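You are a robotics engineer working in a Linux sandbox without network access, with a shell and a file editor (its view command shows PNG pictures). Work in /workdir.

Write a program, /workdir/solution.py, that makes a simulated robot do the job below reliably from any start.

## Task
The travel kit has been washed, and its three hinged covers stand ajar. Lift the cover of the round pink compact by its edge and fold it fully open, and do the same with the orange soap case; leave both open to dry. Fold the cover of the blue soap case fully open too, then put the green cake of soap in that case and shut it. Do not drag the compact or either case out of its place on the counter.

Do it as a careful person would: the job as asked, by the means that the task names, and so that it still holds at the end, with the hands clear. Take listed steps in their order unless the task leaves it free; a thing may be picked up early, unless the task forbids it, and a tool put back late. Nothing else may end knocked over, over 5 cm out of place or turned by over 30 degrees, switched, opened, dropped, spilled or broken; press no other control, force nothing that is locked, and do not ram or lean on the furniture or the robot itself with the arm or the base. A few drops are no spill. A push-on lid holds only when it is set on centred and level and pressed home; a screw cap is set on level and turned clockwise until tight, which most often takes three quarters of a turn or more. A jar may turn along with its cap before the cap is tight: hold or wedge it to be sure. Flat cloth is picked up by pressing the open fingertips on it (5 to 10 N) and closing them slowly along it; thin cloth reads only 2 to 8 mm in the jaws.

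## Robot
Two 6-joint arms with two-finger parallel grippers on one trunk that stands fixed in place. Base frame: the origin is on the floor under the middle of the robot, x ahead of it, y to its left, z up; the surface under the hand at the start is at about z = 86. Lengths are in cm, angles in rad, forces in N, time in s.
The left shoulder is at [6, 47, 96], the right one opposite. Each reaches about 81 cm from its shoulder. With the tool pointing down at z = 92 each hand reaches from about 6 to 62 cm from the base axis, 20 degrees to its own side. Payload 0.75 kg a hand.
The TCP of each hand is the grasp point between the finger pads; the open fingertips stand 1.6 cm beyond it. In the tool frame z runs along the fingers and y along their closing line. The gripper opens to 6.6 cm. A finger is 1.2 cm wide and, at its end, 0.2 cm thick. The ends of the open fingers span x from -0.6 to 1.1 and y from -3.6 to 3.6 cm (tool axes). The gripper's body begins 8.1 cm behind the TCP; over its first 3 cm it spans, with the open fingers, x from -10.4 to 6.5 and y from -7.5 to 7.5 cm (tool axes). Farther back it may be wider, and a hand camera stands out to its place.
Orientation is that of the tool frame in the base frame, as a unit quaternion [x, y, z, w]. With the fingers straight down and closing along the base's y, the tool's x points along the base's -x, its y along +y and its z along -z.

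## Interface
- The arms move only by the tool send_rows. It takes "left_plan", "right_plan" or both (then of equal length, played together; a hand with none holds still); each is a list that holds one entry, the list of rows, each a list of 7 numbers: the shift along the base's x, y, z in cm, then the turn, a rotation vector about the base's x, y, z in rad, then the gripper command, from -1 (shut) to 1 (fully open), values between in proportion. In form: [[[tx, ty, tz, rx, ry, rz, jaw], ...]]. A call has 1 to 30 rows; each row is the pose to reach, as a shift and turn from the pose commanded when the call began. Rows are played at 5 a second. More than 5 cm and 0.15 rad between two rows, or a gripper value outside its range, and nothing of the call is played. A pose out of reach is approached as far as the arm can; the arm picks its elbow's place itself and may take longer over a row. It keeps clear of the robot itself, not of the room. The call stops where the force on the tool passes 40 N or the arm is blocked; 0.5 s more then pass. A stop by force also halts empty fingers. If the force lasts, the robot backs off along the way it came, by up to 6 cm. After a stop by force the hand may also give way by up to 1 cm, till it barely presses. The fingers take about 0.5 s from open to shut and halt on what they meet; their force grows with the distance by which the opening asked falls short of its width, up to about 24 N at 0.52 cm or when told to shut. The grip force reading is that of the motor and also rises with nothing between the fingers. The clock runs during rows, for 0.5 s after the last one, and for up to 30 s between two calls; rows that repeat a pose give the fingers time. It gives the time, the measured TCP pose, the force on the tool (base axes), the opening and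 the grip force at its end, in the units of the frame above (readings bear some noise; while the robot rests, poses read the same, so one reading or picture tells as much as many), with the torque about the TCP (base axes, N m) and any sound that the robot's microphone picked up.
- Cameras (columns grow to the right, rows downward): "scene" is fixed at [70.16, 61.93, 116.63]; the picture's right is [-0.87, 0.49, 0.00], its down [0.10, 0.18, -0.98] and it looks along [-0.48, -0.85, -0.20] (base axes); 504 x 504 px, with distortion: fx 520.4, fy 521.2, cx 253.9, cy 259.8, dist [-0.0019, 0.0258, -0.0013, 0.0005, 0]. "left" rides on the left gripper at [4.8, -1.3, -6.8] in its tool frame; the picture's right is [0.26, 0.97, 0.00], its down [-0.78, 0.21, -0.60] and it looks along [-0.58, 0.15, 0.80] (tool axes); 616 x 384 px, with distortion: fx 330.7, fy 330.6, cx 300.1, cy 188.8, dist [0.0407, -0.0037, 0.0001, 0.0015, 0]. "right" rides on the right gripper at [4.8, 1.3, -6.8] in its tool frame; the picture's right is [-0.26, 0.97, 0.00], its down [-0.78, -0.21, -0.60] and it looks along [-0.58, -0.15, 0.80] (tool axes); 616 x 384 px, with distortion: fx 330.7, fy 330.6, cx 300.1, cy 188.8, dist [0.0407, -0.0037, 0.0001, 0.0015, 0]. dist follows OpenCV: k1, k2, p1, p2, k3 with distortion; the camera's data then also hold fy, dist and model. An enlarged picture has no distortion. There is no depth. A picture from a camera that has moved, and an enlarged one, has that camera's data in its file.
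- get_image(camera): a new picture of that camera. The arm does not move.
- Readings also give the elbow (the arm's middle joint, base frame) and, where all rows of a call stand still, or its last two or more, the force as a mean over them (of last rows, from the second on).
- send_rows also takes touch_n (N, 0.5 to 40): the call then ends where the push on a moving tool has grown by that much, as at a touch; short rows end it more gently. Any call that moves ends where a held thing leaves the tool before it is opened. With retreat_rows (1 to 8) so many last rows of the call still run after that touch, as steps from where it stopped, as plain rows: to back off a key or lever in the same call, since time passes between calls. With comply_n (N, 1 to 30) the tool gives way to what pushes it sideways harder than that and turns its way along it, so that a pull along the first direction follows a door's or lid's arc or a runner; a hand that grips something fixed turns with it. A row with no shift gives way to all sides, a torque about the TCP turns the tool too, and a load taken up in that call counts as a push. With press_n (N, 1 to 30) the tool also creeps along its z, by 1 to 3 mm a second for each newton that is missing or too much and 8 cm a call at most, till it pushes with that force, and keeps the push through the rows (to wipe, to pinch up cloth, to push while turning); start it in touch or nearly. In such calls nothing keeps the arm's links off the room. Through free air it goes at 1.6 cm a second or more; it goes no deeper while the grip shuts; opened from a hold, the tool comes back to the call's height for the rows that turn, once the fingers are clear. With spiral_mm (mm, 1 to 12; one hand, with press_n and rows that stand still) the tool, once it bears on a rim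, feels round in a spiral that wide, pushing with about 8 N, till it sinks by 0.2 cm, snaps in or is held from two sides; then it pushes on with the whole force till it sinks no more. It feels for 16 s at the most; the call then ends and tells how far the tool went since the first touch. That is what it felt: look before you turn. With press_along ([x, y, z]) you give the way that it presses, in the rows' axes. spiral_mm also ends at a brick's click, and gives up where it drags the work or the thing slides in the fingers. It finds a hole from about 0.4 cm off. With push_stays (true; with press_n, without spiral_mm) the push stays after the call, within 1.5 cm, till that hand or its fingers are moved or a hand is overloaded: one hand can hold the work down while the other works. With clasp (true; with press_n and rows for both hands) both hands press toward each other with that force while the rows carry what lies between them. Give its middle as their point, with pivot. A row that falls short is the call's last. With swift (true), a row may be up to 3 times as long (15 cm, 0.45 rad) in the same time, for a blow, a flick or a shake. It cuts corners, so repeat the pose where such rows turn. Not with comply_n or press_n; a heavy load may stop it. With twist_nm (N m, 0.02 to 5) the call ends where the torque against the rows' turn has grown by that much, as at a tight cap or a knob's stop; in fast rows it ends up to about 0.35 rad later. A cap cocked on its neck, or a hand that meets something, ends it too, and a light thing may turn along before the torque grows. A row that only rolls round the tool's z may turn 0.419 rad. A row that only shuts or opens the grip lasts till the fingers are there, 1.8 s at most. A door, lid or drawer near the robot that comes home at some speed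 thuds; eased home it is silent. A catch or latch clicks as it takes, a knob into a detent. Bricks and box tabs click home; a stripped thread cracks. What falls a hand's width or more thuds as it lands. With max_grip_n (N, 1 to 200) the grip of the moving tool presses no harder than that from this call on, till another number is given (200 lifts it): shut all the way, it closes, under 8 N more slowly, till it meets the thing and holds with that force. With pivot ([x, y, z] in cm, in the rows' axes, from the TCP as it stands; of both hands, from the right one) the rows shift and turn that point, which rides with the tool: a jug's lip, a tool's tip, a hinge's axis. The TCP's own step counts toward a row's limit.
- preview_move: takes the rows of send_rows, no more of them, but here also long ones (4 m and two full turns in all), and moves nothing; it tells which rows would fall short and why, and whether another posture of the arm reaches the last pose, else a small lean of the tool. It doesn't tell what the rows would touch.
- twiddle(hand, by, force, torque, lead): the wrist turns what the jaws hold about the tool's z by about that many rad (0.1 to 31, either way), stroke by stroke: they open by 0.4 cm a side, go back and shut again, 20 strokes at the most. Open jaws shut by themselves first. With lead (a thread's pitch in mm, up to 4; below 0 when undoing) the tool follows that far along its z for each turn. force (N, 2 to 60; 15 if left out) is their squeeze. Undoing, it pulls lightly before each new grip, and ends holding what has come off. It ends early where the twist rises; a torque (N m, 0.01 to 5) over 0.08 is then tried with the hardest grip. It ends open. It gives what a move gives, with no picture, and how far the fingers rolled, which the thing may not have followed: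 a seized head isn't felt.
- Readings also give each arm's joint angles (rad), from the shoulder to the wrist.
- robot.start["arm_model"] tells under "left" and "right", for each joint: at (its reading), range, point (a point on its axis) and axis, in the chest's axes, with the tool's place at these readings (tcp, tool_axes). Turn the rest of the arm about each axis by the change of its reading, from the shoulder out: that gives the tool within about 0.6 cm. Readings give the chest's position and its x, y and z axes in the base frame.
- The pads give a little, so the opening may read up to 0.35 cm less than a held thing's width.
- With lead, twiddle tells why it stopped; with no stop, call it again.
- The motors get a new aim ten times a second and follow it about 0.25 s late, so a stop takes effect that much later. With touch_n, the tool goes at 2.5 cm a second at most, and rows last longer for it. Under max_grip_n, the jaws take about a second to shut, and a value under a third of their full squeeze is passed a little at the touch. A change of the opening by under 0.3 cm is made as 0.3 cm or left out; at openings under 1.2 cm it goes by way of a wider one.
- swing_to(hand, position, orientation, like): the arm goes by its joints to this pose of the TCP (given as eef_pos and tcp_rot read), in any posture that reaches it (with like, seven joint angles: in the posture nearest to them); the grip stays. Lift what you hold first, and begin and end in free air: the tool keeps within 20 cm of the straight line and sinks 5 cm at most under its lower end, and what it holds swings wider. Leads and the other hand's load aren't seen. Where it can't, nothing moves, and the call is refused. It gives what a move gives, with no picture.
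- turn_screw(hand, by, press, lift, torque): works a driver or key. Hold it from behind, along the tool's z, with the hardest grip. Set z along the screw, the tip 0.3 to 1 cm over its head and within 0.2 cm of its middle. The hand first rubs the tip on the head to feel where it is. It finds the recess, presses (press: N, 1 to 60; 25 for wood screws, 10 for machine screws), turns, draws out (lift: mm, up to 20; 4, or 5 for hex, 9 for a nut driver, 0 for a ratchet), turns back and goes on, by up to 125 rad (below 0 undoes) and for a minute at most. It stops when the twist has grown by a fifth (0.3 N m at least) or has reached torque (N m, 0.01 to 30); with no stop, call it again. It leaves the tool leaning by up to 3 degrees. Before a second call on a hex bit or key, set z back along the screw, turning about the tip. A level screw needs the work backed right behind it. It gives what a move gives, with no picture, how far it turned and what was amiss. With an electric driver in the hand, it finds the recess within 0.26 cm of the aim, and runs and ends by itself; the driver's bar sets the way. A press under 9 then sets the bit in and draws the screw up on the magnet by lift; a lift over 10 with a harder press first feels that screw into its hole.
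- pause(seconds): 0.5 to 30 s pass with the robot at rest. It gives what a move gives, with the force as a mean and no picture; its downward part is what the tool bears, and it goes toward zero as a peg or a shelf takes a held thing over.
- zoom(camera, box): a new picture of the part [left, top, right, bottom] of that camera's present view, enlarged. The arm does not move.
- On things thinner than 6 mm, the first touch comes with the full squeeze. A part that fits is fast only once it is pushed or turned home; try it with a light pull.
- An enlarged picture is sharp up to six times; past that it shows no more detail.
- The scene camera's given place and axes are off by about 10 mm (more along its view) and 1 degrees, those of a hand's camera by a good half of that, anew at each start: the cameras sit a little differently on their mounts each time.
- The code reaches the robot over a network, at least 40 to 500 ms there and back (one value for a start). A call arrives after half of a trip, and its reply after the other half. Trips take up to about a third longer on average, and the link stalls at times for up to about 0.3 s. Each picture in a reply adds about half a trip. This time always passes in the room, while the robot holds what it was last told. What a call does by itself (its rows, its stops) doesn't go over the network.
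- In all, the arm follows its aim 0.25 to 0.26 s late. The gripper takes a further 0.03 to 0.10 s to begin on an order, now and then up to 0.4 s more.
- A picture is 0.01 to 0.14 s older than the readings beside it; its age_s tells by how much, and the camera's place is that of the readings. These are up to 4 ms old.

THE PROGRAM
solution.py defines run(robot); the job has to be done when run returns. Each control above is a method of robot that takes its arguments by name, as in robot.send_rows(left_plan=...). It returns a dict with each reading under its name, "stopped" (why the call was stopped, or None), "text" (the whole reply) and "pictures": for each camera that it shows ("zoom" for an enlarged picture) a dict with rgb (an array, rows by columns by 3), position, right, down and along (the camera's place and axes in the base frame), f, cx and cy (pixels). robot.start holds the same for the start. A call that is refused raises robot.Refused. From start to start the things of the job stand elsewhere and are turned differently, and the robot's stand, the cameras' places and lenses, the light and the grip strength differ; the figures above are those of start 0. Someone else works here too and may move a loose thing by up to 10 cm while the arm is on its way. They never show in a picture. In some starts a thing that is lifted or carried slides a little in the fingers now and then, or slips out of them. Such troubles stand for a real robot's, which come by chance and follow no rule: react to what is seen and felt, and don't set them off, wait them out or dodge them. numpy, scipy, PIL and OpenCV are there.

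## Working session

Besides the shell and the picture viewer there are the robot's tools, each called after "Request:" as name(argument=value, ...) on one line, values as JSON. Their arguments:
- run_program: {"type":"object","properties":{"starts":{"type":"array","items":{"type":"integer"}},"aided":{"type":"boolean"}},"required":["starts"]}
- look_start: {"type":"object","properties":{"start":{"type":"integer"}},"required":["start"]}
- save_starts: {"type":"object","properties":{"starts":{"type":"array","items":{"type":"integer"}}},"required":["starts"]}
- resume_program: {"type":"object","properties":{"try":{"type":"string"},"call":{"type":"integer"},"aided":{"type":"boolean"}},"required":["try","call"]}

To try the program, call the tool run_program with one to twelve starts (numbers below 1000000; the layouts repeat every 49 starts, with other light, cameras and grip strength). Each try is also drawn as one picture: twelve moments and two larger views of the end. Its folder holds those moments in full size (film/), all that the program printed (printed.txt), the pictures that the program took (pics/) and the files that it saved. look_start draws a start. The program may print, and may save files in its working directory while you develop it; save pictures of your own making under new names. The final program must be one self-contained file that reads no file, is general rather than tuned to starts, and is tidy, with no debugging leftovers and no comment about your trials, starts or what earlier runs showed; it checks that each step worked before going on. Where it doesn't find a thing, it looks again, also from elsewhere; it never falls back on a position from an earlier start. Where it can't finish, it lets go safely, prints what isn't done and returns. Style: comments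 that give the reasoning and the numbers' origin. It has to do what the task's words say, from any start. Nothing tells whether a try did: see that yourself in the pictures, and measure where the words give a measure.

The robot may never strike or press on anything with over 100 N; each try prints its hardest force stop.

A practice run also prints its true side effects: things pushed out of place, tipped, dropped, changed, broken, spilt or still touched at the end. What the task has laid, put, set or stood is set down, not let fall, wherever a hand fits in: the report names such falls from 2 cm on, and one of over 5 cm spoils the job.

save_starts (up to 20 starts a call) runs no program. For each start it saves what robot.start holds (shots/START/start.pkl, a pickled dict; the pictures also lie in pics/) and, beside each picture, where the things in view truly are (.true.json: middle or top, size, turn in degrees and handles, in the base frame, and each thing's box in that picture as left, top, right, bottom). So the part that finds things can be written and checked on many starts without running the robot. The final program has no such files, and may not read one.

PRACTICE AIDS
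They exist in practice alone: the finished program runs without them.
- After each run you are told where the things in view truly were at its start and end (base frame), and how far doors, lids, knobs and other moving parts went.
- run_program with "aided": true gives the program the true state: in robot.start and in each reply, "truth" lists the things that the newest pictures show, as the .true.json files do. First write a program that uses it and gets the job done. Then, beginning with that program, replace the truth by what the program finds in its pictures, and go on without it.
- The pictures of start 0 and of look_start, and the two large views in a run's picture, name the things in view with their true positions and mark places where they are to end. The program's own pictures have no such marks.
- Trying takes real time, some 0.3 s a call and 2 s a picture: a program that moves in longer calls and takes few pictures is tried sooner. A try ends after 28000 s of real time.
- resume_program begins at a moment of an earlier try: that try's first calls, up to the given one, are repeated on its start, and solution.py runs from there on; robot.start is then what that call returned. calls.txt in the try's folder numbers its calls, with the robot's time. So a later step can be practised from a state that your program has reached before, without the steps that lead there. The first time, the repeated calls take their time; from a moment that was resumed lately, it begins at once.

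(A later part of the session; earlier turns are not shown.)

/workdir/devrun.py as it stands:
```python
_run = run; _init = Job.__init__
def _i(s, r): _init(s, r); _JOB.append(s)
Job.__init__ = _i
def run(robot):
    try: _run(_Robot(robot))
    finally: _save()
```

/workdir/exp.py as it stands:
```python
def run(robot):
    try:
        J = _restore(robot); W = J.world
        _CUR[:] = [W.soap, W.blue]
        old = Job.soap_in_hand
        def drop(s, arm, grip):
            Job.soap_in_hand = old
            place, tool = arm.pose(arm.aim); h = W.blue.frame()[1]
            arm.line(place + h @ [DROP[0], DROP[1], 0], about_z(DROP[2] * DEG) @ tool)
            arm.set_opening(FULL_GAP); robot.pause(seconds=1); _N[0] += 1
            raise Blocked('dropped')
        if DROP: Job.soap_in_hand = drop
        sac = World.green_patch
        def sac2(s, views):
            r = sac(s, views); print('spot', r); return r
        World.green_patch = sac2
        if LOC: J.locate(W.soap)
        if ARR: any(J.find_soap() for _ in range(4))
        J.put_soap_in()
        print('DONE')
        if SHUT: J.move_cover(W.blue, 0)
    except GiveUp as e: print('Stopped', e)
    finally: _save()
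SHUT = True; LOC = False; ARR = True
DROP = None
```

```bash
cd /workdir && ls && wc -l src/*.py && cat build.sh
```

```text
ba.py
ba2.py
brief.sh
build.sh
calib_fing.py
calib_shape.py
clutter.py
col.py
dev.py
devrun.py
ed.py
exp.py
exp_full.py
exp_var.py
fing.pkl
fing.py
geo.py
hist.py
kin.py
lay.py
layouts.pkl
lg.py
lib0.py
meas.pkl
mont.py
pics
plot.py
reach.py
runs
search.py
search2.py
search3.py
shape.pkl
short.sh
shots
sm.py
solution.py
src
src_bak_1230
src_bak_1230b
start0
summ.py
t1.py
t2.py
t3.py
t4.py
t5.py
t6.py
t7.py
t78.py
t8.py
talt.py
taudit.py
tc.py
tcol.py
tcontact.py
tcov.py
tcov2.py
tfam.py
tfind.py
tfind2.py
tforce.py
tj.py
tk.py
tlag.py
tmoved.py
top.py
topt.py
tpath.py
tplan.py
tplan2.py
tq.py
tq2.py
troom.py
troom2.py
troute.py
troutes.py
ts5.py
ts6.py
ts7.py
tsearch.py
tsearch2.py
tself.py
tself2.py
tself3.py
tself4.py
tshut.py
tshut2.py
tsoap.py
tsoap2.py
tstroke.py
tsunk.py
tused.py
tv.py
tview.py
twhy.py
v
vis0.py
  165 src/10_base.py
  146 src/20_things.py
  262 src/30_vision.py
  215 src/40_world.py
  246 src/50_arm.py
   38 src/55_plan.py
  103 src/60_open.py
  198 src/62_soap.py
   61 src/64_shut.py
  324 src/70_job.py
 1758 total
#!/bin/bash
# ./build.sh exp [run call] : core + hooks + exp.py (+ state of that run at that call); ./build.sh dev : core + hooks ; ./build.sh : final
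cd /workdir
case "$1" in
exp) cat src/*.py dev.py exp.py > solution.py
  [ -n "$2" ] && python3 -c "
import pickle,base64;print('_CALL=$3;_STATE=%r'%base64.b64encode(pickle.load(open('runs/$2/snap.pkl','rb'))[$3]))" >> solution.py;;
dev) cat src/*.py dev.py devrun.py > solution.py;;
*) cat src/*.py > solution.py;;
esac
python3 -m py_compile solution.py && rm -rf __pycache__
```

```bash
cd /workdir && ./build.sh && cat src/10_base.py src/20_things.py
```

```text
"""Opens the compact and both soap cases of the travel kit, puts the soap into the blue case and shuts it.

Things are found and measured by fitting their outlines to pictures of the hand cameras, and the same
fits calibrate the arms. Every move on a thing is planned in that thing's frame, is preceded by a fresh
look at it, and is followed by another that checks the result. Lengths are in cm, angles in rad.
"""
import re
from contextlib import contextmanager, suppress
from copy import copy
from functools import cache, partial
from itertools import islice, product
from typing import NamedTuple

import cv2
import numpy as np
from scipy.ndimage import map_coordinates
from scipy.spatial.transform import Rotation

DEG = np.pi / 180
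UP = np.array([0.0, 0.0, 1.0])
COUNTER = 86.0  # height of the counter, from the robot's description
SIDES = {"left": -1, "right": 1}


class GiveUp(Exception):
    """A step cannot be done."""


def turn(vector):
    return cv2.Rodrigues(np.asarray(vector, float))[0]


def turn_vector(matrix):
    return Rotation.from_matrix(matrix).as_rotvec()


def about_y(angle):
    c, s = np.cos(angle), np.sin(angle)
    return np.array([[c, 0, s], [0, 1, 0], [-s, 0, c]])


def about_z(angle):
    c, s = np.cos(angle), np.sin(angle)
    return np.array([[c, -s, 0], [s, c, 0], [0, 0, 1]])


def unit(vector):
    return vector / np.linalg.norm(vector)


def axes(first, second):
    """A right-handed frame along `first`, its second axis as near to `second` as can be."""
    first = unit(first)
    second = unit(second - first * (second @ first))
    return np.c_[first, second, np.cross(first, second)]


def wrap(angle):
    return (angle + np.pi) % (2 * np.pi) - np.pi


def shortfall(value, wanted):
    """A planning cost: 0 where a margin is as large as wanted, 1 where there is none."""
    return max(0.0, 1 - value / wanted) ** 2


# ---------------------------------------------------------------- arm and hand geometry
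# Link lengths and joint ranges are those of robot.start["arm_model"]; the upper arm has a
# 6 cm crank at the elbow. Joints: waist, shoulder, elbow, forearm roll, wrist pitch, tool roll.

UPPER_ARM, FOREARM, WRIST_TO_TCP, CRANK = 30.594, 30.0, 19.97, np.arctan2(6, 30)
# The ranges are narrowed so that the arm is never quite stretched and the wrist never straight:
# the robot's own solver then has one posture to choose from.
JOINT_LOW = np.array([-2.9, -1.7, CRANK + 0.22, -2.95, 0.22, -2.95])
JOINT_HIGH = np.array([2.9, 1.17, 2.95, 2.95, 2.12, 2.95])


def shoulder(side):
    return np.array([6.0, -47.0 * SIDES[side], 96.0])


def forward(side, q):
    """Place and axes of the TCP at these joint angles."""
    s = SIDES[side]
    waist = about_z(s * q[0])
    forearm = waist @ about_y(q[1] + q[2])
    tool = forearm @ about_z(s * q[3]) @ about_y(q[4]) @ about_z(s * q[5])
    elbow = shoulder(side) + UPPER_ARM * (waist @ about_y(q[1] + CRANK))[:, 2]
    return elbow + FOREARM * forearm[:, 2] + WRIST_TO_TCP * tool[:, 2], tool


def inverse(side, place, tool):
    """Joint angles for a TCP pose, elbow up. Out of reach, the elbow comes out below its range."""
    s = SIDES[side]
    wrist = place - WRIST_TO_TCP * tool[:, 2] - shoulder(side)
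    heading = np.arctan2(wrist[1], wrist[0])
    cosine = (wrist @ wrist - UPPER_ARM ** 2 - FOREARM ** 2) / (2 * UPPER_ARM * FOREARM)
    bend = np.arccos(np.clip(cosine, -1, 1))
    lean = (np.arctan2(np.hypot(*wrist[:2]), wrist[2])
            - np.arctan2(FOREARM * np.sin(bend), UPPER_ARM + FOREARM * np.cos(bend)))
    m = (about_z(heading) @ about_y(lean + bend)).T @ tool
    return np.array([s * heading, lean - CRANK, bend + CRANK, s * np.arctan2(m[1, 2], m[0, 2]),
                     np.arccos(np.clip(m[2, 2], -1, 1)), s * np.arctan2(m[2, 1], -m[2, 0])])


def joint_margin(q):
    """How far (rad) these postures stay inside the joint ranges; below 0 they are unusable."""
    return min(np.min(q - JOINT_LOW), np.min(JOINT_HIGH - q))


def posture_cost(q):
    """The planning cost of these postures. With its elbow bent by under 0.65 rad, an arm reads
    its joints' friction as up to 40 N, which sets off the force stop."""
    margin, bend = joint_margin(q), np.min(q[..., 2]) - CRANK
    return shortfall(margin, 0.25) + 30 * shortfall(bend, 0.85) + shortfall(bend, 1.3) if margin > 0 else np.inf


FULL_GAP, TIP = 6.6, 1.6  # widest opening; fingertips beyond the TCP


def finger_section(back):
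    """A finger's cross-section `back` cm behind its tip, as measured in pictures of the hand:
    its two edges along the tool's x, and its inner and outer face beyond half the opening."""
    return (np.minimum(0.69 + 0.28 * back, 2.95), -np.minimum(0.3 + 0.36 * back, 2.8),
            0.02 + 0.095 * np.minimum(back, 4.6), np.minimum(0.15 + 0.47 * back, 2.65))


def finger_points(backs, across):
    high, low, inner, outer = finger_section(backs)
    return np.vstack([np.c_[low + (high - low) * share, face, TIP - backs]
                      for share in np.linspace(0, 1, across) for face in (inner, outer)])


def block_points(x0, x1, half_y, back0, back1):
    """Points on a block: close together on its edges, lest a thin cover pass between them."""
    spans = ((x0, x1), (-half_y, half_y), (TIP - back1, TIP - back0))

    def grid(*steps):
        lines = [np.linspace(a, b, int((b - a) / step) + 2) for (a, b), step in zip(spans, steps)]
        return np.stack(np.meshgrid(*lines), -1).reshape(-1, 3)

    return np.unique(np.vstack([grid(*np.roll(steps, k)) for steps in ((0.6, 99, 99), (1.5, 1.5, 99)) for k in range(3)]), axis=0)


FINGER = finger_points(np.r_[np.arange(0, 5, 0.35), 5.5:9.5:1.0], 3)
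# Behind the fingers: their rail, the motor and wrist, and a camera housing to either side.
HAND_BODY = np.vstack([block_points(-2, 2, 7.5, 9.4, 12), block_points(-3.7, 3.2, 3.5, 12, 23),
                       block_points(2, 6.5, 2.8, 9.4, 11.8), block_points(-11, -3.7, 2.3, 11.2, 15)])
FOREARM_END = np.array(list(product((-3, 3), (-3, 0, 3), range(-18, 1, 3))))  # along z up to the wrist


def both_fingers(points, gap):
    one = points + [0, gap / 2, 0]
    return [one, one * [1, -1, 1]]


def hand_points(gap):
    return np.vstack([*both_fingers(FINGER, gap), HAND_BODY])


def camera_mount(side):
    """The hand camera's nominal place and axes (right, down, along) in the tool frame."""
    s = SIDES[side]
    return (np.array([4.753, 1.263 * s, -6.82]),
            axes(np.array([-0.2561 * s, 0.9666, 0.0]), np.array([-0.7755, -0.2055 * s, -0.597])))


# ---------------------------------------------------------------- the things
# A thing's frame has its origin under its middle on the counter, x toward the hinge (across the
# soap) and y along the hinge (along the soap). Sizes are measured from outlines in pictures.

def ring(half_x, half_y, radius, z):
    """A rectangle with round corners at height z."""
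    angle = np.repeat(np.arange(4), 6) * np.pi / 2 + np.tile(np.linspace(0, np.pi / 2, 6), 4)
    corner = np.repeat([[1, 1], [-1, 1], [-1, -1], [1, -1]], 6, 0) * [half_x - radius, half_y - radius]
    return np.c_[corner + radius * np.c_[np.cos(angle), np.sin(angle)], np.full(24, z)]


def slab(half_x, half_y, radius, z0, z1, lower_edge=0.0, upper_edge=0.0):
    """Corner points of a rounded block; its lower and upper edges are rounded by the given radii."""
    rings = []
    for edge, z, inward in ((lower_edge, z0, 1), (upper_edge, z1, -1)):
        for angle in (0, np.pi / 4, np.pi / 2) if edge else (0,):
            inset = edge * (1 - np.sin(angle))
            rings.append(ring(half_x - inset, half_y - inset, max(radius - inset, 0.01),
                              z + inward * edge * (1 - np.cos(angle))))
    return np.vstack(rings)


def disc(radius, z0, z1):
    angle = np.arange(32) * np.pi / 16
    return np.vstack([np.c_[radius * np.cos(angle), radius * np.sin(angle), np.full(32, z)] for z in (z0, z1)])


def pillow():
    def squarish(degrees, power):
        circle = np.c_[np.cos(degrees * DEG), np.sin(degrees * DEG)]
        return np.sign(circle) * np.abs(circle) ** (2 / power)

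    outline = squarish(np.arange(0, 360, 15), 2.8) * [2.63, 4.03]
    return np.vstack([np.c_[outline * scale, np.full(24, 1.3 + 1.33 * height)]
                      for scale, height in squarish(np.arange(-75, 76, 25), 4.2)])


def box_distance(points, middle, half):
    beyond = np.abs(points - middle) - half
    return np.linalg.norm(np.maximum(beyond, 0), axis=-1) + np.minimum(beyond.max(-1), 0)


def slab_distance(points, middle, half, radius):
    """Signed distance from a block whose upright edges are rounded."""
    offset = points - middle
    aside = box_distance(offset[:, :2], 0, np.array(half[:2]) - radius)
    return box_distance(np.c_[np.maximum(aside, 0), offset[:, 2]], 0, (radius, half[2]))


class Case:
    """A soap case: an open box of 6.8 x 10 x 3.2 with 0.2 walls, and a cover with a tab."""
    hinge, least_open, full_open = np.array([3.4, 0, 3.3]), 0.0, 130 * DEG
    base = slab(3.4, 5, 1.23, 0.13, 3.12, lower_edge=0.48)
    cover = [slab(3.4, 5, 1.21, 0, 1.12, 0.52, 0.52) - [3.35, 0, 0], slab(0.5, 1.21, 0.1, 0.12, 0.4) - [6.85, 0, 0]]

    @staticmethod
    def base_distance(points):
        return np.maximum(slab_distance(points, (0, 0, 1.6), (3.4, 5, 1.6), 1.2),
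                          -slab_distance(points, (0, 0, 5.3), (3.2, 4.8, 5), 1.0))

    @staticmethod
    def cover_distance(points):
        return np.minimum(slab_distance(points, (-3.4, 0, 0.55), (3.4, 5, 0.55), 1.2),
                          box_distance(points, (-7.0, 0, 0.27), (0.45, 1.2, 0.2)))


class Compact:
    """The compact: two discs of 7 cm across, with powder in the lower one. It stands ajar, and is
    never taken to be shut, for its base alone has that outline too."""
    hinge, least_open, full_open = np.array([3.5, 0, 1.1]), 32 * DEG, 125 * DEG
    base = disc(3.48, 0.05, 1.0)
    cover = [disc(3.43, 0, 0.56) - [3.45, 0, 0]]
    powder = disc(2.79, 1.0, 1.02)

    @staticmethod
    def base_distance(points):
        return slab_distance(points, (0, 0, 0.5), (3.5, 3.5, 0.5), 3.5)

    @staticmethod
    def cover_distance(points):
        return slab_distance(points, (-3.5, 0, 0.3), (3.5, 3.5, 0.3), 3.5)


class Soap:
    """The cake of soap: a pillow of 5.2 x 8 x 2.6."""
    hinge, least_open, full_open = np.zeros(3), 0.0, 0.0
    base, cover = pillow(), []

    @staticmethod
    def base_distance(points):
        return box_distance(points, (0, 0, 1.3), (1.8, 3.2, 0.5)) - 0.8


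def from_cover(shape, points, angle):
    """Signed distance of points in a thing's frame from its cover at this angle."""
    return shape.cover_distance((points - shape.hinge) @ about_y(angle))


class Colour(NamedTuple):
    """Hue (degrees), its width and the least saturation, from pictures under many lights."""
    hue: float
    width: float
    saturation: float


PINK, BEIGE, ORANGE = Colour(338, 22, 0.05), Colour(28, 14, 0.10), Colour(27, 16, 0.20)
BLUE, GREEN = Colour(221, 16, 0.20), Colour(142, 19, 0.10)


class Thing:
    """A thing of the job. Its pose is (x, y, heading of its frame, angle of its cover)."""

    def __init__(self, name, shape, colour):
        self.name, self.shape, self.colour = name, shape, colour
        self.pose = None

    def frame(self, pose=None):
        x, y, heading, _ = self.pose if pose is None else pose
        return np.array([x, y, COUNTER]), about_z(heading)

    @contextmanager
    def supposed_at(self, pose):
        """Suppose the thing to have another pose, for planning ahead."""
        self.pose, known = pose, self.pose
        yield
        self.pose = known

    def solids(self, angle):
        """The convex parts in the thing's frame, the base first."""
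        return [self.shape.base] + [part @ about_y(angle).T + self.shape.hinge for part in self.shape.cover]

    def placed(self, poses):
        """Tool poses (place, axes, ...) in the thing's frame, taken to the base frame."""
        origin, heading = self.frame()
        return [(origin + heading @ place, heading @ tool, *rest) for place, tool, *rest in poses]

    def distance(self, points):
        """Signed distance of points in the base frame from the thing."""
        origin, heading = self.frame()
        local = (points - origin) @ heading
        distance = self.shape.base_distance(local)
        if self.shape.cover:
            distance = np.minimum(distance, from_cover(self.shape, local, self.pose[3]))
        return distance
```

```bash
cd /workdir && cat src/55_plan.py src/60_open.py src/70_job.py | head -c 29000
```

```text
# ---------------------------------------------------------------- choosing a stroke
# A stroke is a list of poses (place, tool axes, opening, cover angle) in a thing's frame. The first and
# the last are clear of the thing.

APPROACH = 4.0  # the fingers go in and out along their own axis by this far
LEAST_ROOM = -0.45  # the hand's shape and the clutter's parts of the counter are drawn generously


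def backed_off(pose, distance=APPROACH):
    place, tool, *rest = pose
    return (place - distance * tool[:, 2], tool, *rest)


def best_plan(arms, thing, choices):
    """Of these (cost, stroke) choices, the one that an arm can do with most reach and room to spare.
    Gives that arm, a lookout for measuring the thing, and the stroke."""
    ranked = []
    for (own_cost, poses), arm in product(choices, arms):
        postures = np.array([arm.joints(place, tool) for place, tool, _, _ in thing.placed(poses)])
        jerk = np.abs(np.diff(postures[1:-1], axis=0)).max()  # large where the wrist is nearly straight
        if jerk < 0.8:
            ranked.append((own_cost + posture_cost(postures) + 0.2 * jerk, arm, postures, poses))
    least, best = np.inf, None
    for cost, arm, postures, poses in sorted(ranked, key=lambda choice: choice[0]):
        if cost >= least:
            break
        room = np.min([arm.room([postures[k]], poses[k][2], [thing]) for k in (0, 1, -1, -2, *range(2, len(poses) - 2, 2))], 0)
        # An open case tips over at a touch on its cover, so room from the things counts most.
        cost += 3 * shortfall(min(room), SAFE_ROOM) + 20 * shortfall(room[0], 1.2)
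        if min(room) > LEAST_ROOM and cost < least:
            extra, lookout = arm.lookout(thing, postures[0], poses[0][2])
            if cost + extra < least:
                least, best = cost + extra, (arm, lookout, poses)
    if best is None:
        raise GiveUp(f"no hand can get at {thing.name}")
    return best


# ---------------------------------------------------------------- opening a cover
# The hinges are stiffer than the bases are heavy: a cover that is simply lifted tips its base.
# So one hand does both jobs. The shut fingers go in from the side; the lower one holds the base
# down by its rim, and the upper one lifts the cover by its edge as they spread. The hand rolls
# so that neither finger slides on what it touches, for a sliding finger would drag the base.


class Stroke(NamedTuple):
    """One spreading of the fingers, on the +y side of a thing's frame."""
    held: tuple  # where the lower finger presses on the base
    lifted: tuple  # where the upper finger meets the cover's edge, from the hinge in the cover's frame
    backs: tuple  # how far behind their tips the two fingers touch
    across: tuple  # and where: 0.5 in their middle, 1 at their edge nearest the hinge
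    until: float  # the greatest cover angle (degrees)
    bearings: range  # from where the hand may come (degrees): 0 is the front, 90 the side
    cost: float = 0  # for planning: strokes off the middle shift the base, and short levers need more force
    steady: float = 0  # up to this opening the hand does not roll
    overshoot: float = 0.3  # the fingers open this much past the hinge's stop, to cover errors of place


# A case takes two strokes: its slit is only wide enough near the front, and from there the fingers
# cannot spread all the way. There is a stroke for each side that a hand may have to come from. The
# figures come from the shapes: the shut fingers pass the slit with 3 mm to spare, the lower tip comes
# down inside the walls, the upper one keeps out of the crack at the hinge, and the gripper's wide
# rail stays as high over the counter as can be. In a second stroke from the front, the lower finger
# is braced against the wall, so the upper one may slide on the cover.
STROKES = {Case: [Stroke((-3.2, 0, 3.2), (-7.45, 0, 0.07), (1.2, 3.6), (0.5, 0.5), 62, range(0, 19, 6)),
                  Stroke((-3.0, 4.4, 3.2), (-6.55, 4.55, 0), (1.05, 2.85), (1, 0.55), 66, range(21, 54, 4), 0.25),
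                  Stroke((-2.8, 4.6, 3.2), (-6.0, 4.85, 0), (0.95, 2.4), (1, 0.6), 66, range(53, 74, 4), 0.3),
                  Stroke((-2.6, 4.72, 3.2), (-5.6, 4.9, 0), (0.85, 2.0), (1, 0.65), 66, range(70, 106, 4), 0.3),
                  Stroke((-3.2, 0, 3.2), (-2, 0, 0), (2.9, 0), (0.5, 0.5), 180, range(0, 7, 6), steady=4.2),
                  Stroke((-3.2, 1.2, 3.2), (-2, 0, 0), (2.9, 0), (1, 0.5), 180, range(14, 57, 7), 0.1, steady=4.2),
                  Stroke((-1.9, 4.8, 3.2), (-4.3, 5, 0), (1.4, 3.4), (1, 1), 180, range(40, 125, 7), 0.3),
                  Stroke((-1.5, 4.8, 3.2), (-4.7, 5, 0), (1.3, 4.2), (1, 1), 180, range(54, 104, 7), 0.3),
                  Stroke((-0.8, 4.8, 3.2), (-4.5, 5, 0), (1.3, 4.0), (1, 1), 180, range(82, 118, 7), 0.6),
                  Stroke((-2.3, 4.8, 3.2), (-3.8, 5, 0), (1.4, 3.4), (1, 1), 180, range(54, 111, 7), 1.0),
                  Stroke((-2.3, 4.8, 3.2), (-3.6, 5, 0), (2.2, 3.2), (1, 1), 180, range(47, 62, 7), 1.0)],
           Compact: [Stroke((-1.1, 2.15, 1.0), (-4.1, 3.45, 0), (0, 2.6), (1, 1), 180, range(32, 100, 6), overshoot=0)]}
HOLD_DOWN = 13  # N on the base; with half of that, the fingers' taper squeezes it out from between them


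@cache
def spread_poses(shape, stroke, flank, upper, bearing):
    """Poses (place, tool axes, opening, cover angle) of a stroke in the thing's frame. `flank` is
    the side (+-y) that it works on and `upper` the finger (+-y) that lifts."""
    held = np.array(stroke.held) * [1, flank, 1]
    toward = np.array([-np.cos(bearing), flank * np.sin(bearing), 0.8])
    angles = np.arange(10, 170, 2) * DEG
    chords = np.array([shape.hinge + about_y(a) @ (np.array(stroke.lifted) * [1, flank, 1]) - held for a in angles])

    def contact(lifting, opening):
        high, low, _, outer = finger_section(stroke.backs[lifting])
        return np.array([(high + low) / 2 + (high - low) * (stroke.across[lifting] - 0.5) * upper * flank,
                         upper * (2 * lifting - 1) * (opening / 2 + outer), TIP - stroke.backs[lifting]])

    def pose(opening, angle):
        # The span between the fingers' contacts is the chord from the held place to the lifted one.
        span = contact(1, max(opening, stroke.steady)) - contact(0, max(opening, stroke.steady))
        reached = np.interp(np.linalg.norm(span), np.linalg.norm(chords, axis=1), angles)
        chord = np.array([np.interp(reached, angles, part) for part in chords.T])
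        tool = axes(chord, toward) @ axes(span, -UP).T
        angle = reached if opening > stroke.steady or not stroke.steady else angle
        place = held - tool @ contact(0, opening)
        # Where another part of the finger gets to the cover first, the cover is farther on.
        finger = both_fingers(FINGER, opening)[upper < 0] @ tool.T + place
        while angle < np.pi and from_cover(shape, finger, angle).min() < -0.05:
            angle += DEG
        return place, tool, opening, angle

    def poses(openings):
        found = [pose(0.0, 20 * DEG)]
        for opening in openings:
            found.append(pose(opening, found[-1][3]))
        return found

    # The gripper makes no step of under 0.3 cm, and reaches openings under 1.2 cm by way of a wider one.
    _, _, openings, results = zip(*poses(np.linspace(1.3, FULL_GAP, 15)))
    last = np.interp(min(stroke.until * DEG, shape.full_open), results, openings)
    last = min(last + stroke.overshoot * (stroke.until * DEG > shape.full_open), FULL_GAP)
    return poses(np.linspace(1.3, last, int((last - 1.3) / 0.36) + 1))


def opening_choices(thing, goal):
    """Strokes that fit under the cover as it stands, each from its widest opening that leaves a
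    good slit (or else from shut), with their cost."""
    def slit(place, tool, opening, angle):
        fingers = np.vstack(both_fingers(FINGER, opening)) @ tool.T + place
        return from_cover(thing.shape, fingers, thing.pose[3]).min() if angle < thing.pose[3] else 0.0

    for stroke in STROKES[thing.shape]:
        if stroke.until * DEG > thing.pose[3] + 15 * DEG:
            for flank, upper, bearing in product((1, -1), (1, -1), stroke.bearings):
                poses = spread_poses(thing.shape, stroke, flank, upper, bearing * DEG)
                if goal < thing.shape.full_open:
                    poses = poses[:3] + [pose for pose in poses[3:] if pose[3] < goal]
                while len(poses) > 3 and slit(*poses[1]) > 0.45:
                    poses = poses[1:]
                if slit(*poses[0]) > 0.15:
                    place, tool, _, angle = poses[-1]
                    yield (shortfall(slit(*poses[0]), 0.6) + stroke.cost,
                           [backed_off(poses[0]), *poses, backed_off((place, tool, 0.0, angle))])


# ---------------------------------------------------------------- the job

NEAR_ENOUGH = 5 * DEG  # a cover's angle is measured to about 1.5 degrees
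PRESS_FORCES = (9, 16, 23, 29, 35)  # N, tried in turn till the catch clicks; a catch takes up to about 25
SOAP_GRIP = 15  # N
ATTEMPTS = 8
# Spots to look at (ahead, and to the arm's own side), so that the counter within reach shows twice.
OVERVIEW = ((48, 28), (48, 12), (28, 0), (32, 20))


class Job:
    def __init__(self, robot):
        self.world = World()
        self.arms = [Arm(robot, self.world, side) for side in SIDES]
        self.working = self.arms[0]
        self.view = None  # the last picture from a lookout
        self.around = []  # the last pictures round a place where a thing was sought
        self.lookouts = {}  # for each thing, the arm and posture from which its cover was last measured

    def take(self, arm):
        """Let this arm work; the other one gets out of its way."""
        if self.working is not arm:
            self.working.park()
        self.working = arm

    def overview(self, distance=44, swing=0.0):
        """Pictures of the counter from each hand."""
        views = []
        for arm in self.arms:
            self.take(arm)
            views += arm.views_of([(np.array([x, -SIDES[arm.side] * y, COUNTER]), distance, swing) for x, y in OVERVIEW])
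        return views

    def survey(self):
        """Calibrate the cameras and find all four things."""
        for arm in self.arms:
            arm.park()
        views = self.overview()
        for side in SIDES:
            any(self.world.learn_mount(view) for view in views if view.side == side)
        for thing in self.world.things:
            for swing in (0.5, -0.5, None):
                if self.world.find(views, thing):
                    break
                if swing is None:
                    raise GiveUp(f"{thing.name} is nowhere to be seen")
                views += self.overview(38, swing)

    def locate(self, thing):
        """Look for a thing afresh: round its last place, then all over the counter."""
        self.around, last = [], thing.frame()[0]
        for arm in sorted(self.arms, key=lambda arm: arm is not self.working):
            self.take(arm)
            self.around += arm.views_of([(last, 40, 0), (last, 33, 0.5), (last, 33, -0.5)])
            if self.world.find(self.around, thing):
                return
        if not self.world.find(self.around + self.overview(), thing):
            raise GiveUp(f"{thing.name} is nowhere to be seen")

    def measure(self, arm, thing, lookout, touched=False):
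        """Measure a thing from close by. Tells whether it is about as it was believed to be. Once it
        was touched, its cover may stand at any angle."""
        believed = thing.pose
        self.take(arm)
        arm.travel(lookout)
        arm.set_opening(FULL_GAP)
        self.view = arm.look()
        if (touched or not self.world.track(self.view, thing, GOOD_FIT)) and not self.world.find([self.view], thing):
            self.locate(thing)
            self.take(arm)
            arm.travel(lookout)
        return np.all(np.abs(thing.pose - believed) < [1.5, 1.5, 6 * DEG, 2.5 * DEG])

    def reach_for(self, arm, thing, lookout, poses):
        """Measure a thing and bring the hand to the first of these poses in its frame. Tells whether
        the thing is still there, so that the hand may go on."""
        for _ in range(2):
            if not self.measure(arm, thing, lookout):
                return False
            place, tool, opening, _ = thing.placed(poses)[0]
            arm.set_opening(opening)
            arm.travel(arm.joints(place, tool), pace=2)
            # This closest picture counts most. If the fingers hide too much, a second look from
            # the lookout has to do for showing that nobody moved the thing.
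            self.world.loosen(thing, NEW_SPREAD / 12)
            if self.world.track(arm.look(), thing, least_seen=0.15):
                break
        return True

    def spread(self, arm, poses):
        """Put the fingers in under a cover and spread them."""
        place, tool, _, _ = poses[1]
        arm.line(place - 1.5 * tool[:, 2] + 0.15 * UP, tool)
        arm.settle()
        arm.line(place + 0.15 * UP, tool, pace=0.7)
        sunk = 0.2  # what finger and rim give under the load; the readings correct it
        for _ in range(2):
            arm.follow([arm.leaning(place - sunk * UP, tool, HOLD_DOWN)], pace=1.5, touching=True)
            sunk = place[2] - arm.pose()[0][2]
        if sunk > 0.9:
            raise Blocked("the lower finger does not meet the base")
        # The fingers step half-way through each step of the hand. Joints stick and jump in a
        # pause, so only the last steps go singly, to feel for the hinge's stop.
        steps = [(arm.leaning(place - sunk * UP, tool, HOLD_DOWN), opening) for place, tool, opening, _ in poses[1:-1]]
        path = between([q for q, _ in steps], parts=2)
        openings = np.repeat([opening for _, opening in steps], 2)[1:-1].tolist()
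        done = 0
        for step in range(max(len(steps) - 3, 1), len(steps)):
            arm.follow(path[done:2 * step], openings=openings[done:2 * step], touching=True)
            done, (place, tool, opening, _) = 2 * step, poses[step + 1]
            if arm.gap < opening - 0.25:
                break
        # The lower finger lets go of the base before the fingers shut, or it would drag it along.
        arm.follow([arm.joints(place + (0.1 - sunk) * UP, tool)], openings=[arm.gap - 0.4], touching=True)
        arm.set_opening(0)
        arm.line(place + 0.1 * UP - APPROACH * tool[:, 2], tool)

    def push(self, arm, poses):
        """Push the soap along, or a cover toward shut. A cover that gets there is pressed home."""
        _, (place, tool, _, _), *stroke, clear, away = poses
        arm.line(place, tool)
        arm.clicked = False
        arm.follow([arm.joints(place, tool) for place, tool, _, _ in stroke], pace=0.5, touching=True)
        place, _, _, angle = stroke[-1]
        for force in PRESS_FORCES if angle == 0 else ():
            arm.follow([arm.leaning(place - 0.2 * UP, tool, force)], pace=0.5, hold=2, touching=True)
            if arm.clicked:
                break
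        arm.line(*clear[:2], pace=0.7)
        arm.line(*away[:2])

    def stands_at(self, thing, goal):
        if goal:  # only a stroke against the hinge's stop ends at an exact angle
            return thing.pose[3] > goal - (NEAR_ENOUGH if goal == thing.shape.full_open else 15 * DEG)
        # A cover that only rests on its catch stands 2.5 degrees open: the click tells better.
        return thing.pose[3] < (NEAR_ENOUGH if any(arm.clicked for arm in self.arms) else 1 * DEG)

    def move_cover(self, thing, goal):
        """Work on a cover, stroke by stroke, till it is seen to stand at this angle."""
        for _ in range(ATTEMPTS):
            if self.stands_at(thing, goal):
                return
            choices = opening_choices(thing, goal) if goal else islice(shutting_choices(self.arms, thing), 300)
            arm, lookout, poses = best_plan(self.arms, thing, choices)
            self.lookouts[thing] = arm, lookout
            if self.reach_for(arm, thing, lookout, poses):
                try:
                    (self.spread if goal else self.push)(arm, thing.placed(poses))
                except Blocked:
                    arm.withdraw(0)
                self.world.reset(thing, [*thing.pose[:3], min(poses[-1][3], thing.shape.full_open)])
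                self.measure(arm, thing, lookout, touched=True)
        if not self.stands_at(thing, goal):
            raise GiveUp(f"the cover of {thing.name} stays at {thing.pose[3] / DEG:.0f} degrees")

    def open_cover(self, thing):
        """Fold a cover fully open, or for now as far as it keeps out of the blue cover's way."""
        self.move_cover(thing, self.world.free_angle(thing))

    def leave_open(self):
        """Make sure that the two covers stand fully open in the end."""
        for thing in self.world.things[:2]:
            if thing in self.lookouts:
                arm, lookout = self.lookouts[thing]
                self.world.loosen(thing, NEW_SPREAD / 5)
                self.measure(arm, thing, lookout)
            self.move_cover(thing, thing.shape.full_open)

    def soap_in_hand(self, arm, grip):
        """Where the soap truly sits in the hand (the TCP's pose in its frame), from a picture."""
        view, (place, tool) = arm.look(), arm.pose()
        heading = tool @ grip[1].T
        spread = np.zeros((7, 7))
        spread[:3, :3] = tool @ np.diag([0.7, 0.15, 0.5]) ** 2 @ tool.T
        spread[3:6, 3:6] = tool @ np.diag(np.array([3, 8, 2]) * DEG) ** 2 @ tool.T
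        spread[6, 6] = 1
        origin = place - heading @ grip[0]
        fit = Fit(view, self.world.soap, origin, heading, 0, spread)
        heading = turn(fit.change[3:6]) @ heading
        return (place - origin - fit.change[:3]) @ heading, heading.T @ tool

    def carry(self, carry):
        """From just before the soap: take it, carry it low to its target and set it down."""
        arm, grip = carry.arm, tips_at(GRIP_HEIGHT, carry.take)
        (place, tool), = self.world.soap.placed([grip])
        arm.line(place - 2 * tool[:, 2], tool)
        arm.settle()
        arm.line(place, tool, pace=0.7)
        arm.settle()
        arm.set_opening(0, max_grip_n=SOAP_GRIP)
        if not 4.6 < arm.gap < 5.3:  # the soap alone reads 5.1; with a case's wall it reads 5.4
            raise Blocked("the fingers did not close on the soap's width")
        soap = (Soap.base - grip[0]) @ grip[1]
        start = raised(place, tool, soap)
        route = carry_route(arm, start, raised(*release_pose(carry.target, soap, carry.leave), soap), soap)
        if route is None:
            raise Blocked("there is no way for the soap")
        arm.line(*start)
        arm.follow(route, pace=2)
        grip = self.soap_in_hand(arm, grip)
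        place, tool = release_pose(carry.target, (Soap.base - grip[0]) @ grip[1], carry.leave)
        arm.line(place + UP, tool, pace=0.7)
        arm.settle()
        if carry.target.shape is Case:
            self.let_into_case(arm, place, tool)
        else:
            arm.line(place, tool, pace=0.5)
        arm.withdraw(FULL_GAP)

    def let_into_case(self, arm, place, tool):
        """Let the soap go as low in the case as the fingers can open. Fingers that bear on the walls
        would lift the case, so they close a little again before they rise."""
        for higher in (0, 0.35, 0.7, 1.2):
            arm.line(place + higher * UP, tool, pace=0.5)
            arm.set_opening(RELEASE_GAP)
            let_go = arm.gap > RELEASE_GAP - 0.1
            arm.set_opening(arm.gap - 0.4)
            if let_go:
                arm.line(place + (higher + 2) * UP, tool)
                arm.set_opening(FULL_GAP)
                if arm.gap > FULL_GAP - 0.2:
                    return

    def rake_soap(self, thing, choices):
        """Push the soap by the best of these strokes, which are given in a thing's frame."""
        arm, lookout, poses = best_plan(self.arms, thing, choices)
        if self.reach_for(arm, thing, lookout, poses):
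            try:
                self.push(arm, thing.placed(poses))
            except Blocked:
                arm.withdraw(0)
            self.world.reset(self.world.soap, [*arm.pose()[0][:2], *self.world.soap.pose[2:]])

    def find_soap(self):
        """Look for the soap, and tell whether it lies flat. After a slip it may lean on the case or
        stand on its edge instead, and is then brushed down."""
        soap, blue = self.world.soap, self.world.blue
        try:
            self.locate(soap)
            return True
        except GiveUp:
            patch = self.world.green_patch(self.around)
            if patch is None:
                raise
        self.world.reset(soap, [*patch[0][:2], *soap.pose[2:]])
        self.rake_soap(blue, brushing_choices(blue, *patch))
        return False

    def move_soap(self, into_case, slack=1.2):
        """One try at carrying the soap. Tells whether it is then seen in the case."""
        soap, blue = self.world.soap, self.world.blue
        plan = plan_soap(self.world, self.arms, into_case, slack)
        if plan is None:
            self.rake_soap(soap, shoving_choices(self.arms, soap))
            self.locate(soap)
            return False
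        carry, lookout, beside = plan
        arm, grip = carry.arm, backed_off((*tips_at(GRIP_HEIGHT, carry.take), FULL_GAP, 0))
        if carry.target is blue and not self.measure(arm, blue, beside):
            return False
        if not self.reach_for(arm, soap, lookout, [grip]):
            return False
        try:
            self.carry(carry)
            self.world.reset(soap, [*carry.target.pose[:3], 0])
        except Blocked:
            self.world.reset(soap, [*arm.pose()[0][:2], *soap.pose[2:]])
            arm.withdraw(FULL_GAP)
        for _ in range(ATTEMPTS // 2):
            if carry.target is blue:
                self.measure(arm, blue, beside, touched=True)
                if self.world.soap_in_case(self.view):
                    return True
            if self.find_soap():
                return False
        raise GiveUp("the soap does not come to lie flat")

    def open_blue(self):
        """Fold the blue cover open. Where it would come to hang over the soap, that is moved away first."""
        for _ in range(ATTEMPTS):
            now = awkwardness(self.arms, self.world.soap)
            with self.world.blue_open():
                if awkwardness(self.arms, self.world.soap) <= now + 2:
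                    break
            self.move_soap(into_case=False)
        self.move_cover(self.world.blue, Case.full_open)

    def put_soap_in(self):
        if not any(self.move_soap(True, 1.2 + 0.6 * attempt) for attempt in range(ATTEMPTS)):
            raise GiveUp("the soap does not get into the case")

    def rest(self):
        """Draw the working arm back. Each move on a thing has let go of it by now, blocked or not."""
        with suppress(Blocked):
            self.working.park()

    def persist(self, step):
        """Do a step. It goes by what it sees, so it can be begun again if a move on the way is blocked."""
        for _ in range(2):
            with suppress(Blocked):
                return step()
            self.rest()
        return step()


def run(robot):
    job = Job(robot)
    world = job.world
    steps = [("finding the things", job.survey),
             ("opening the compact", partial(job.open_cover, world.compact)),
             ("opening the orange case", partial(job.open_cover, world.orange)),
             ("opening the blue case", job.open_blue),
             ("putting the soap in", job.put_soap_in),
             ("shutting the blue case", partial(job.move_cover, world.blue, 0)),
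             ("checking the open covers", job.leave_open)]
    try:
        while steps:
            job.persist(steps[0][1])
            steps.pop(0)
    except (GiveUp, Blocked) as trouble:
        print(f"Stopped: {trouble}. Not done: {', '.join(name for name, _ in steps)}.")
    job.rest()
```

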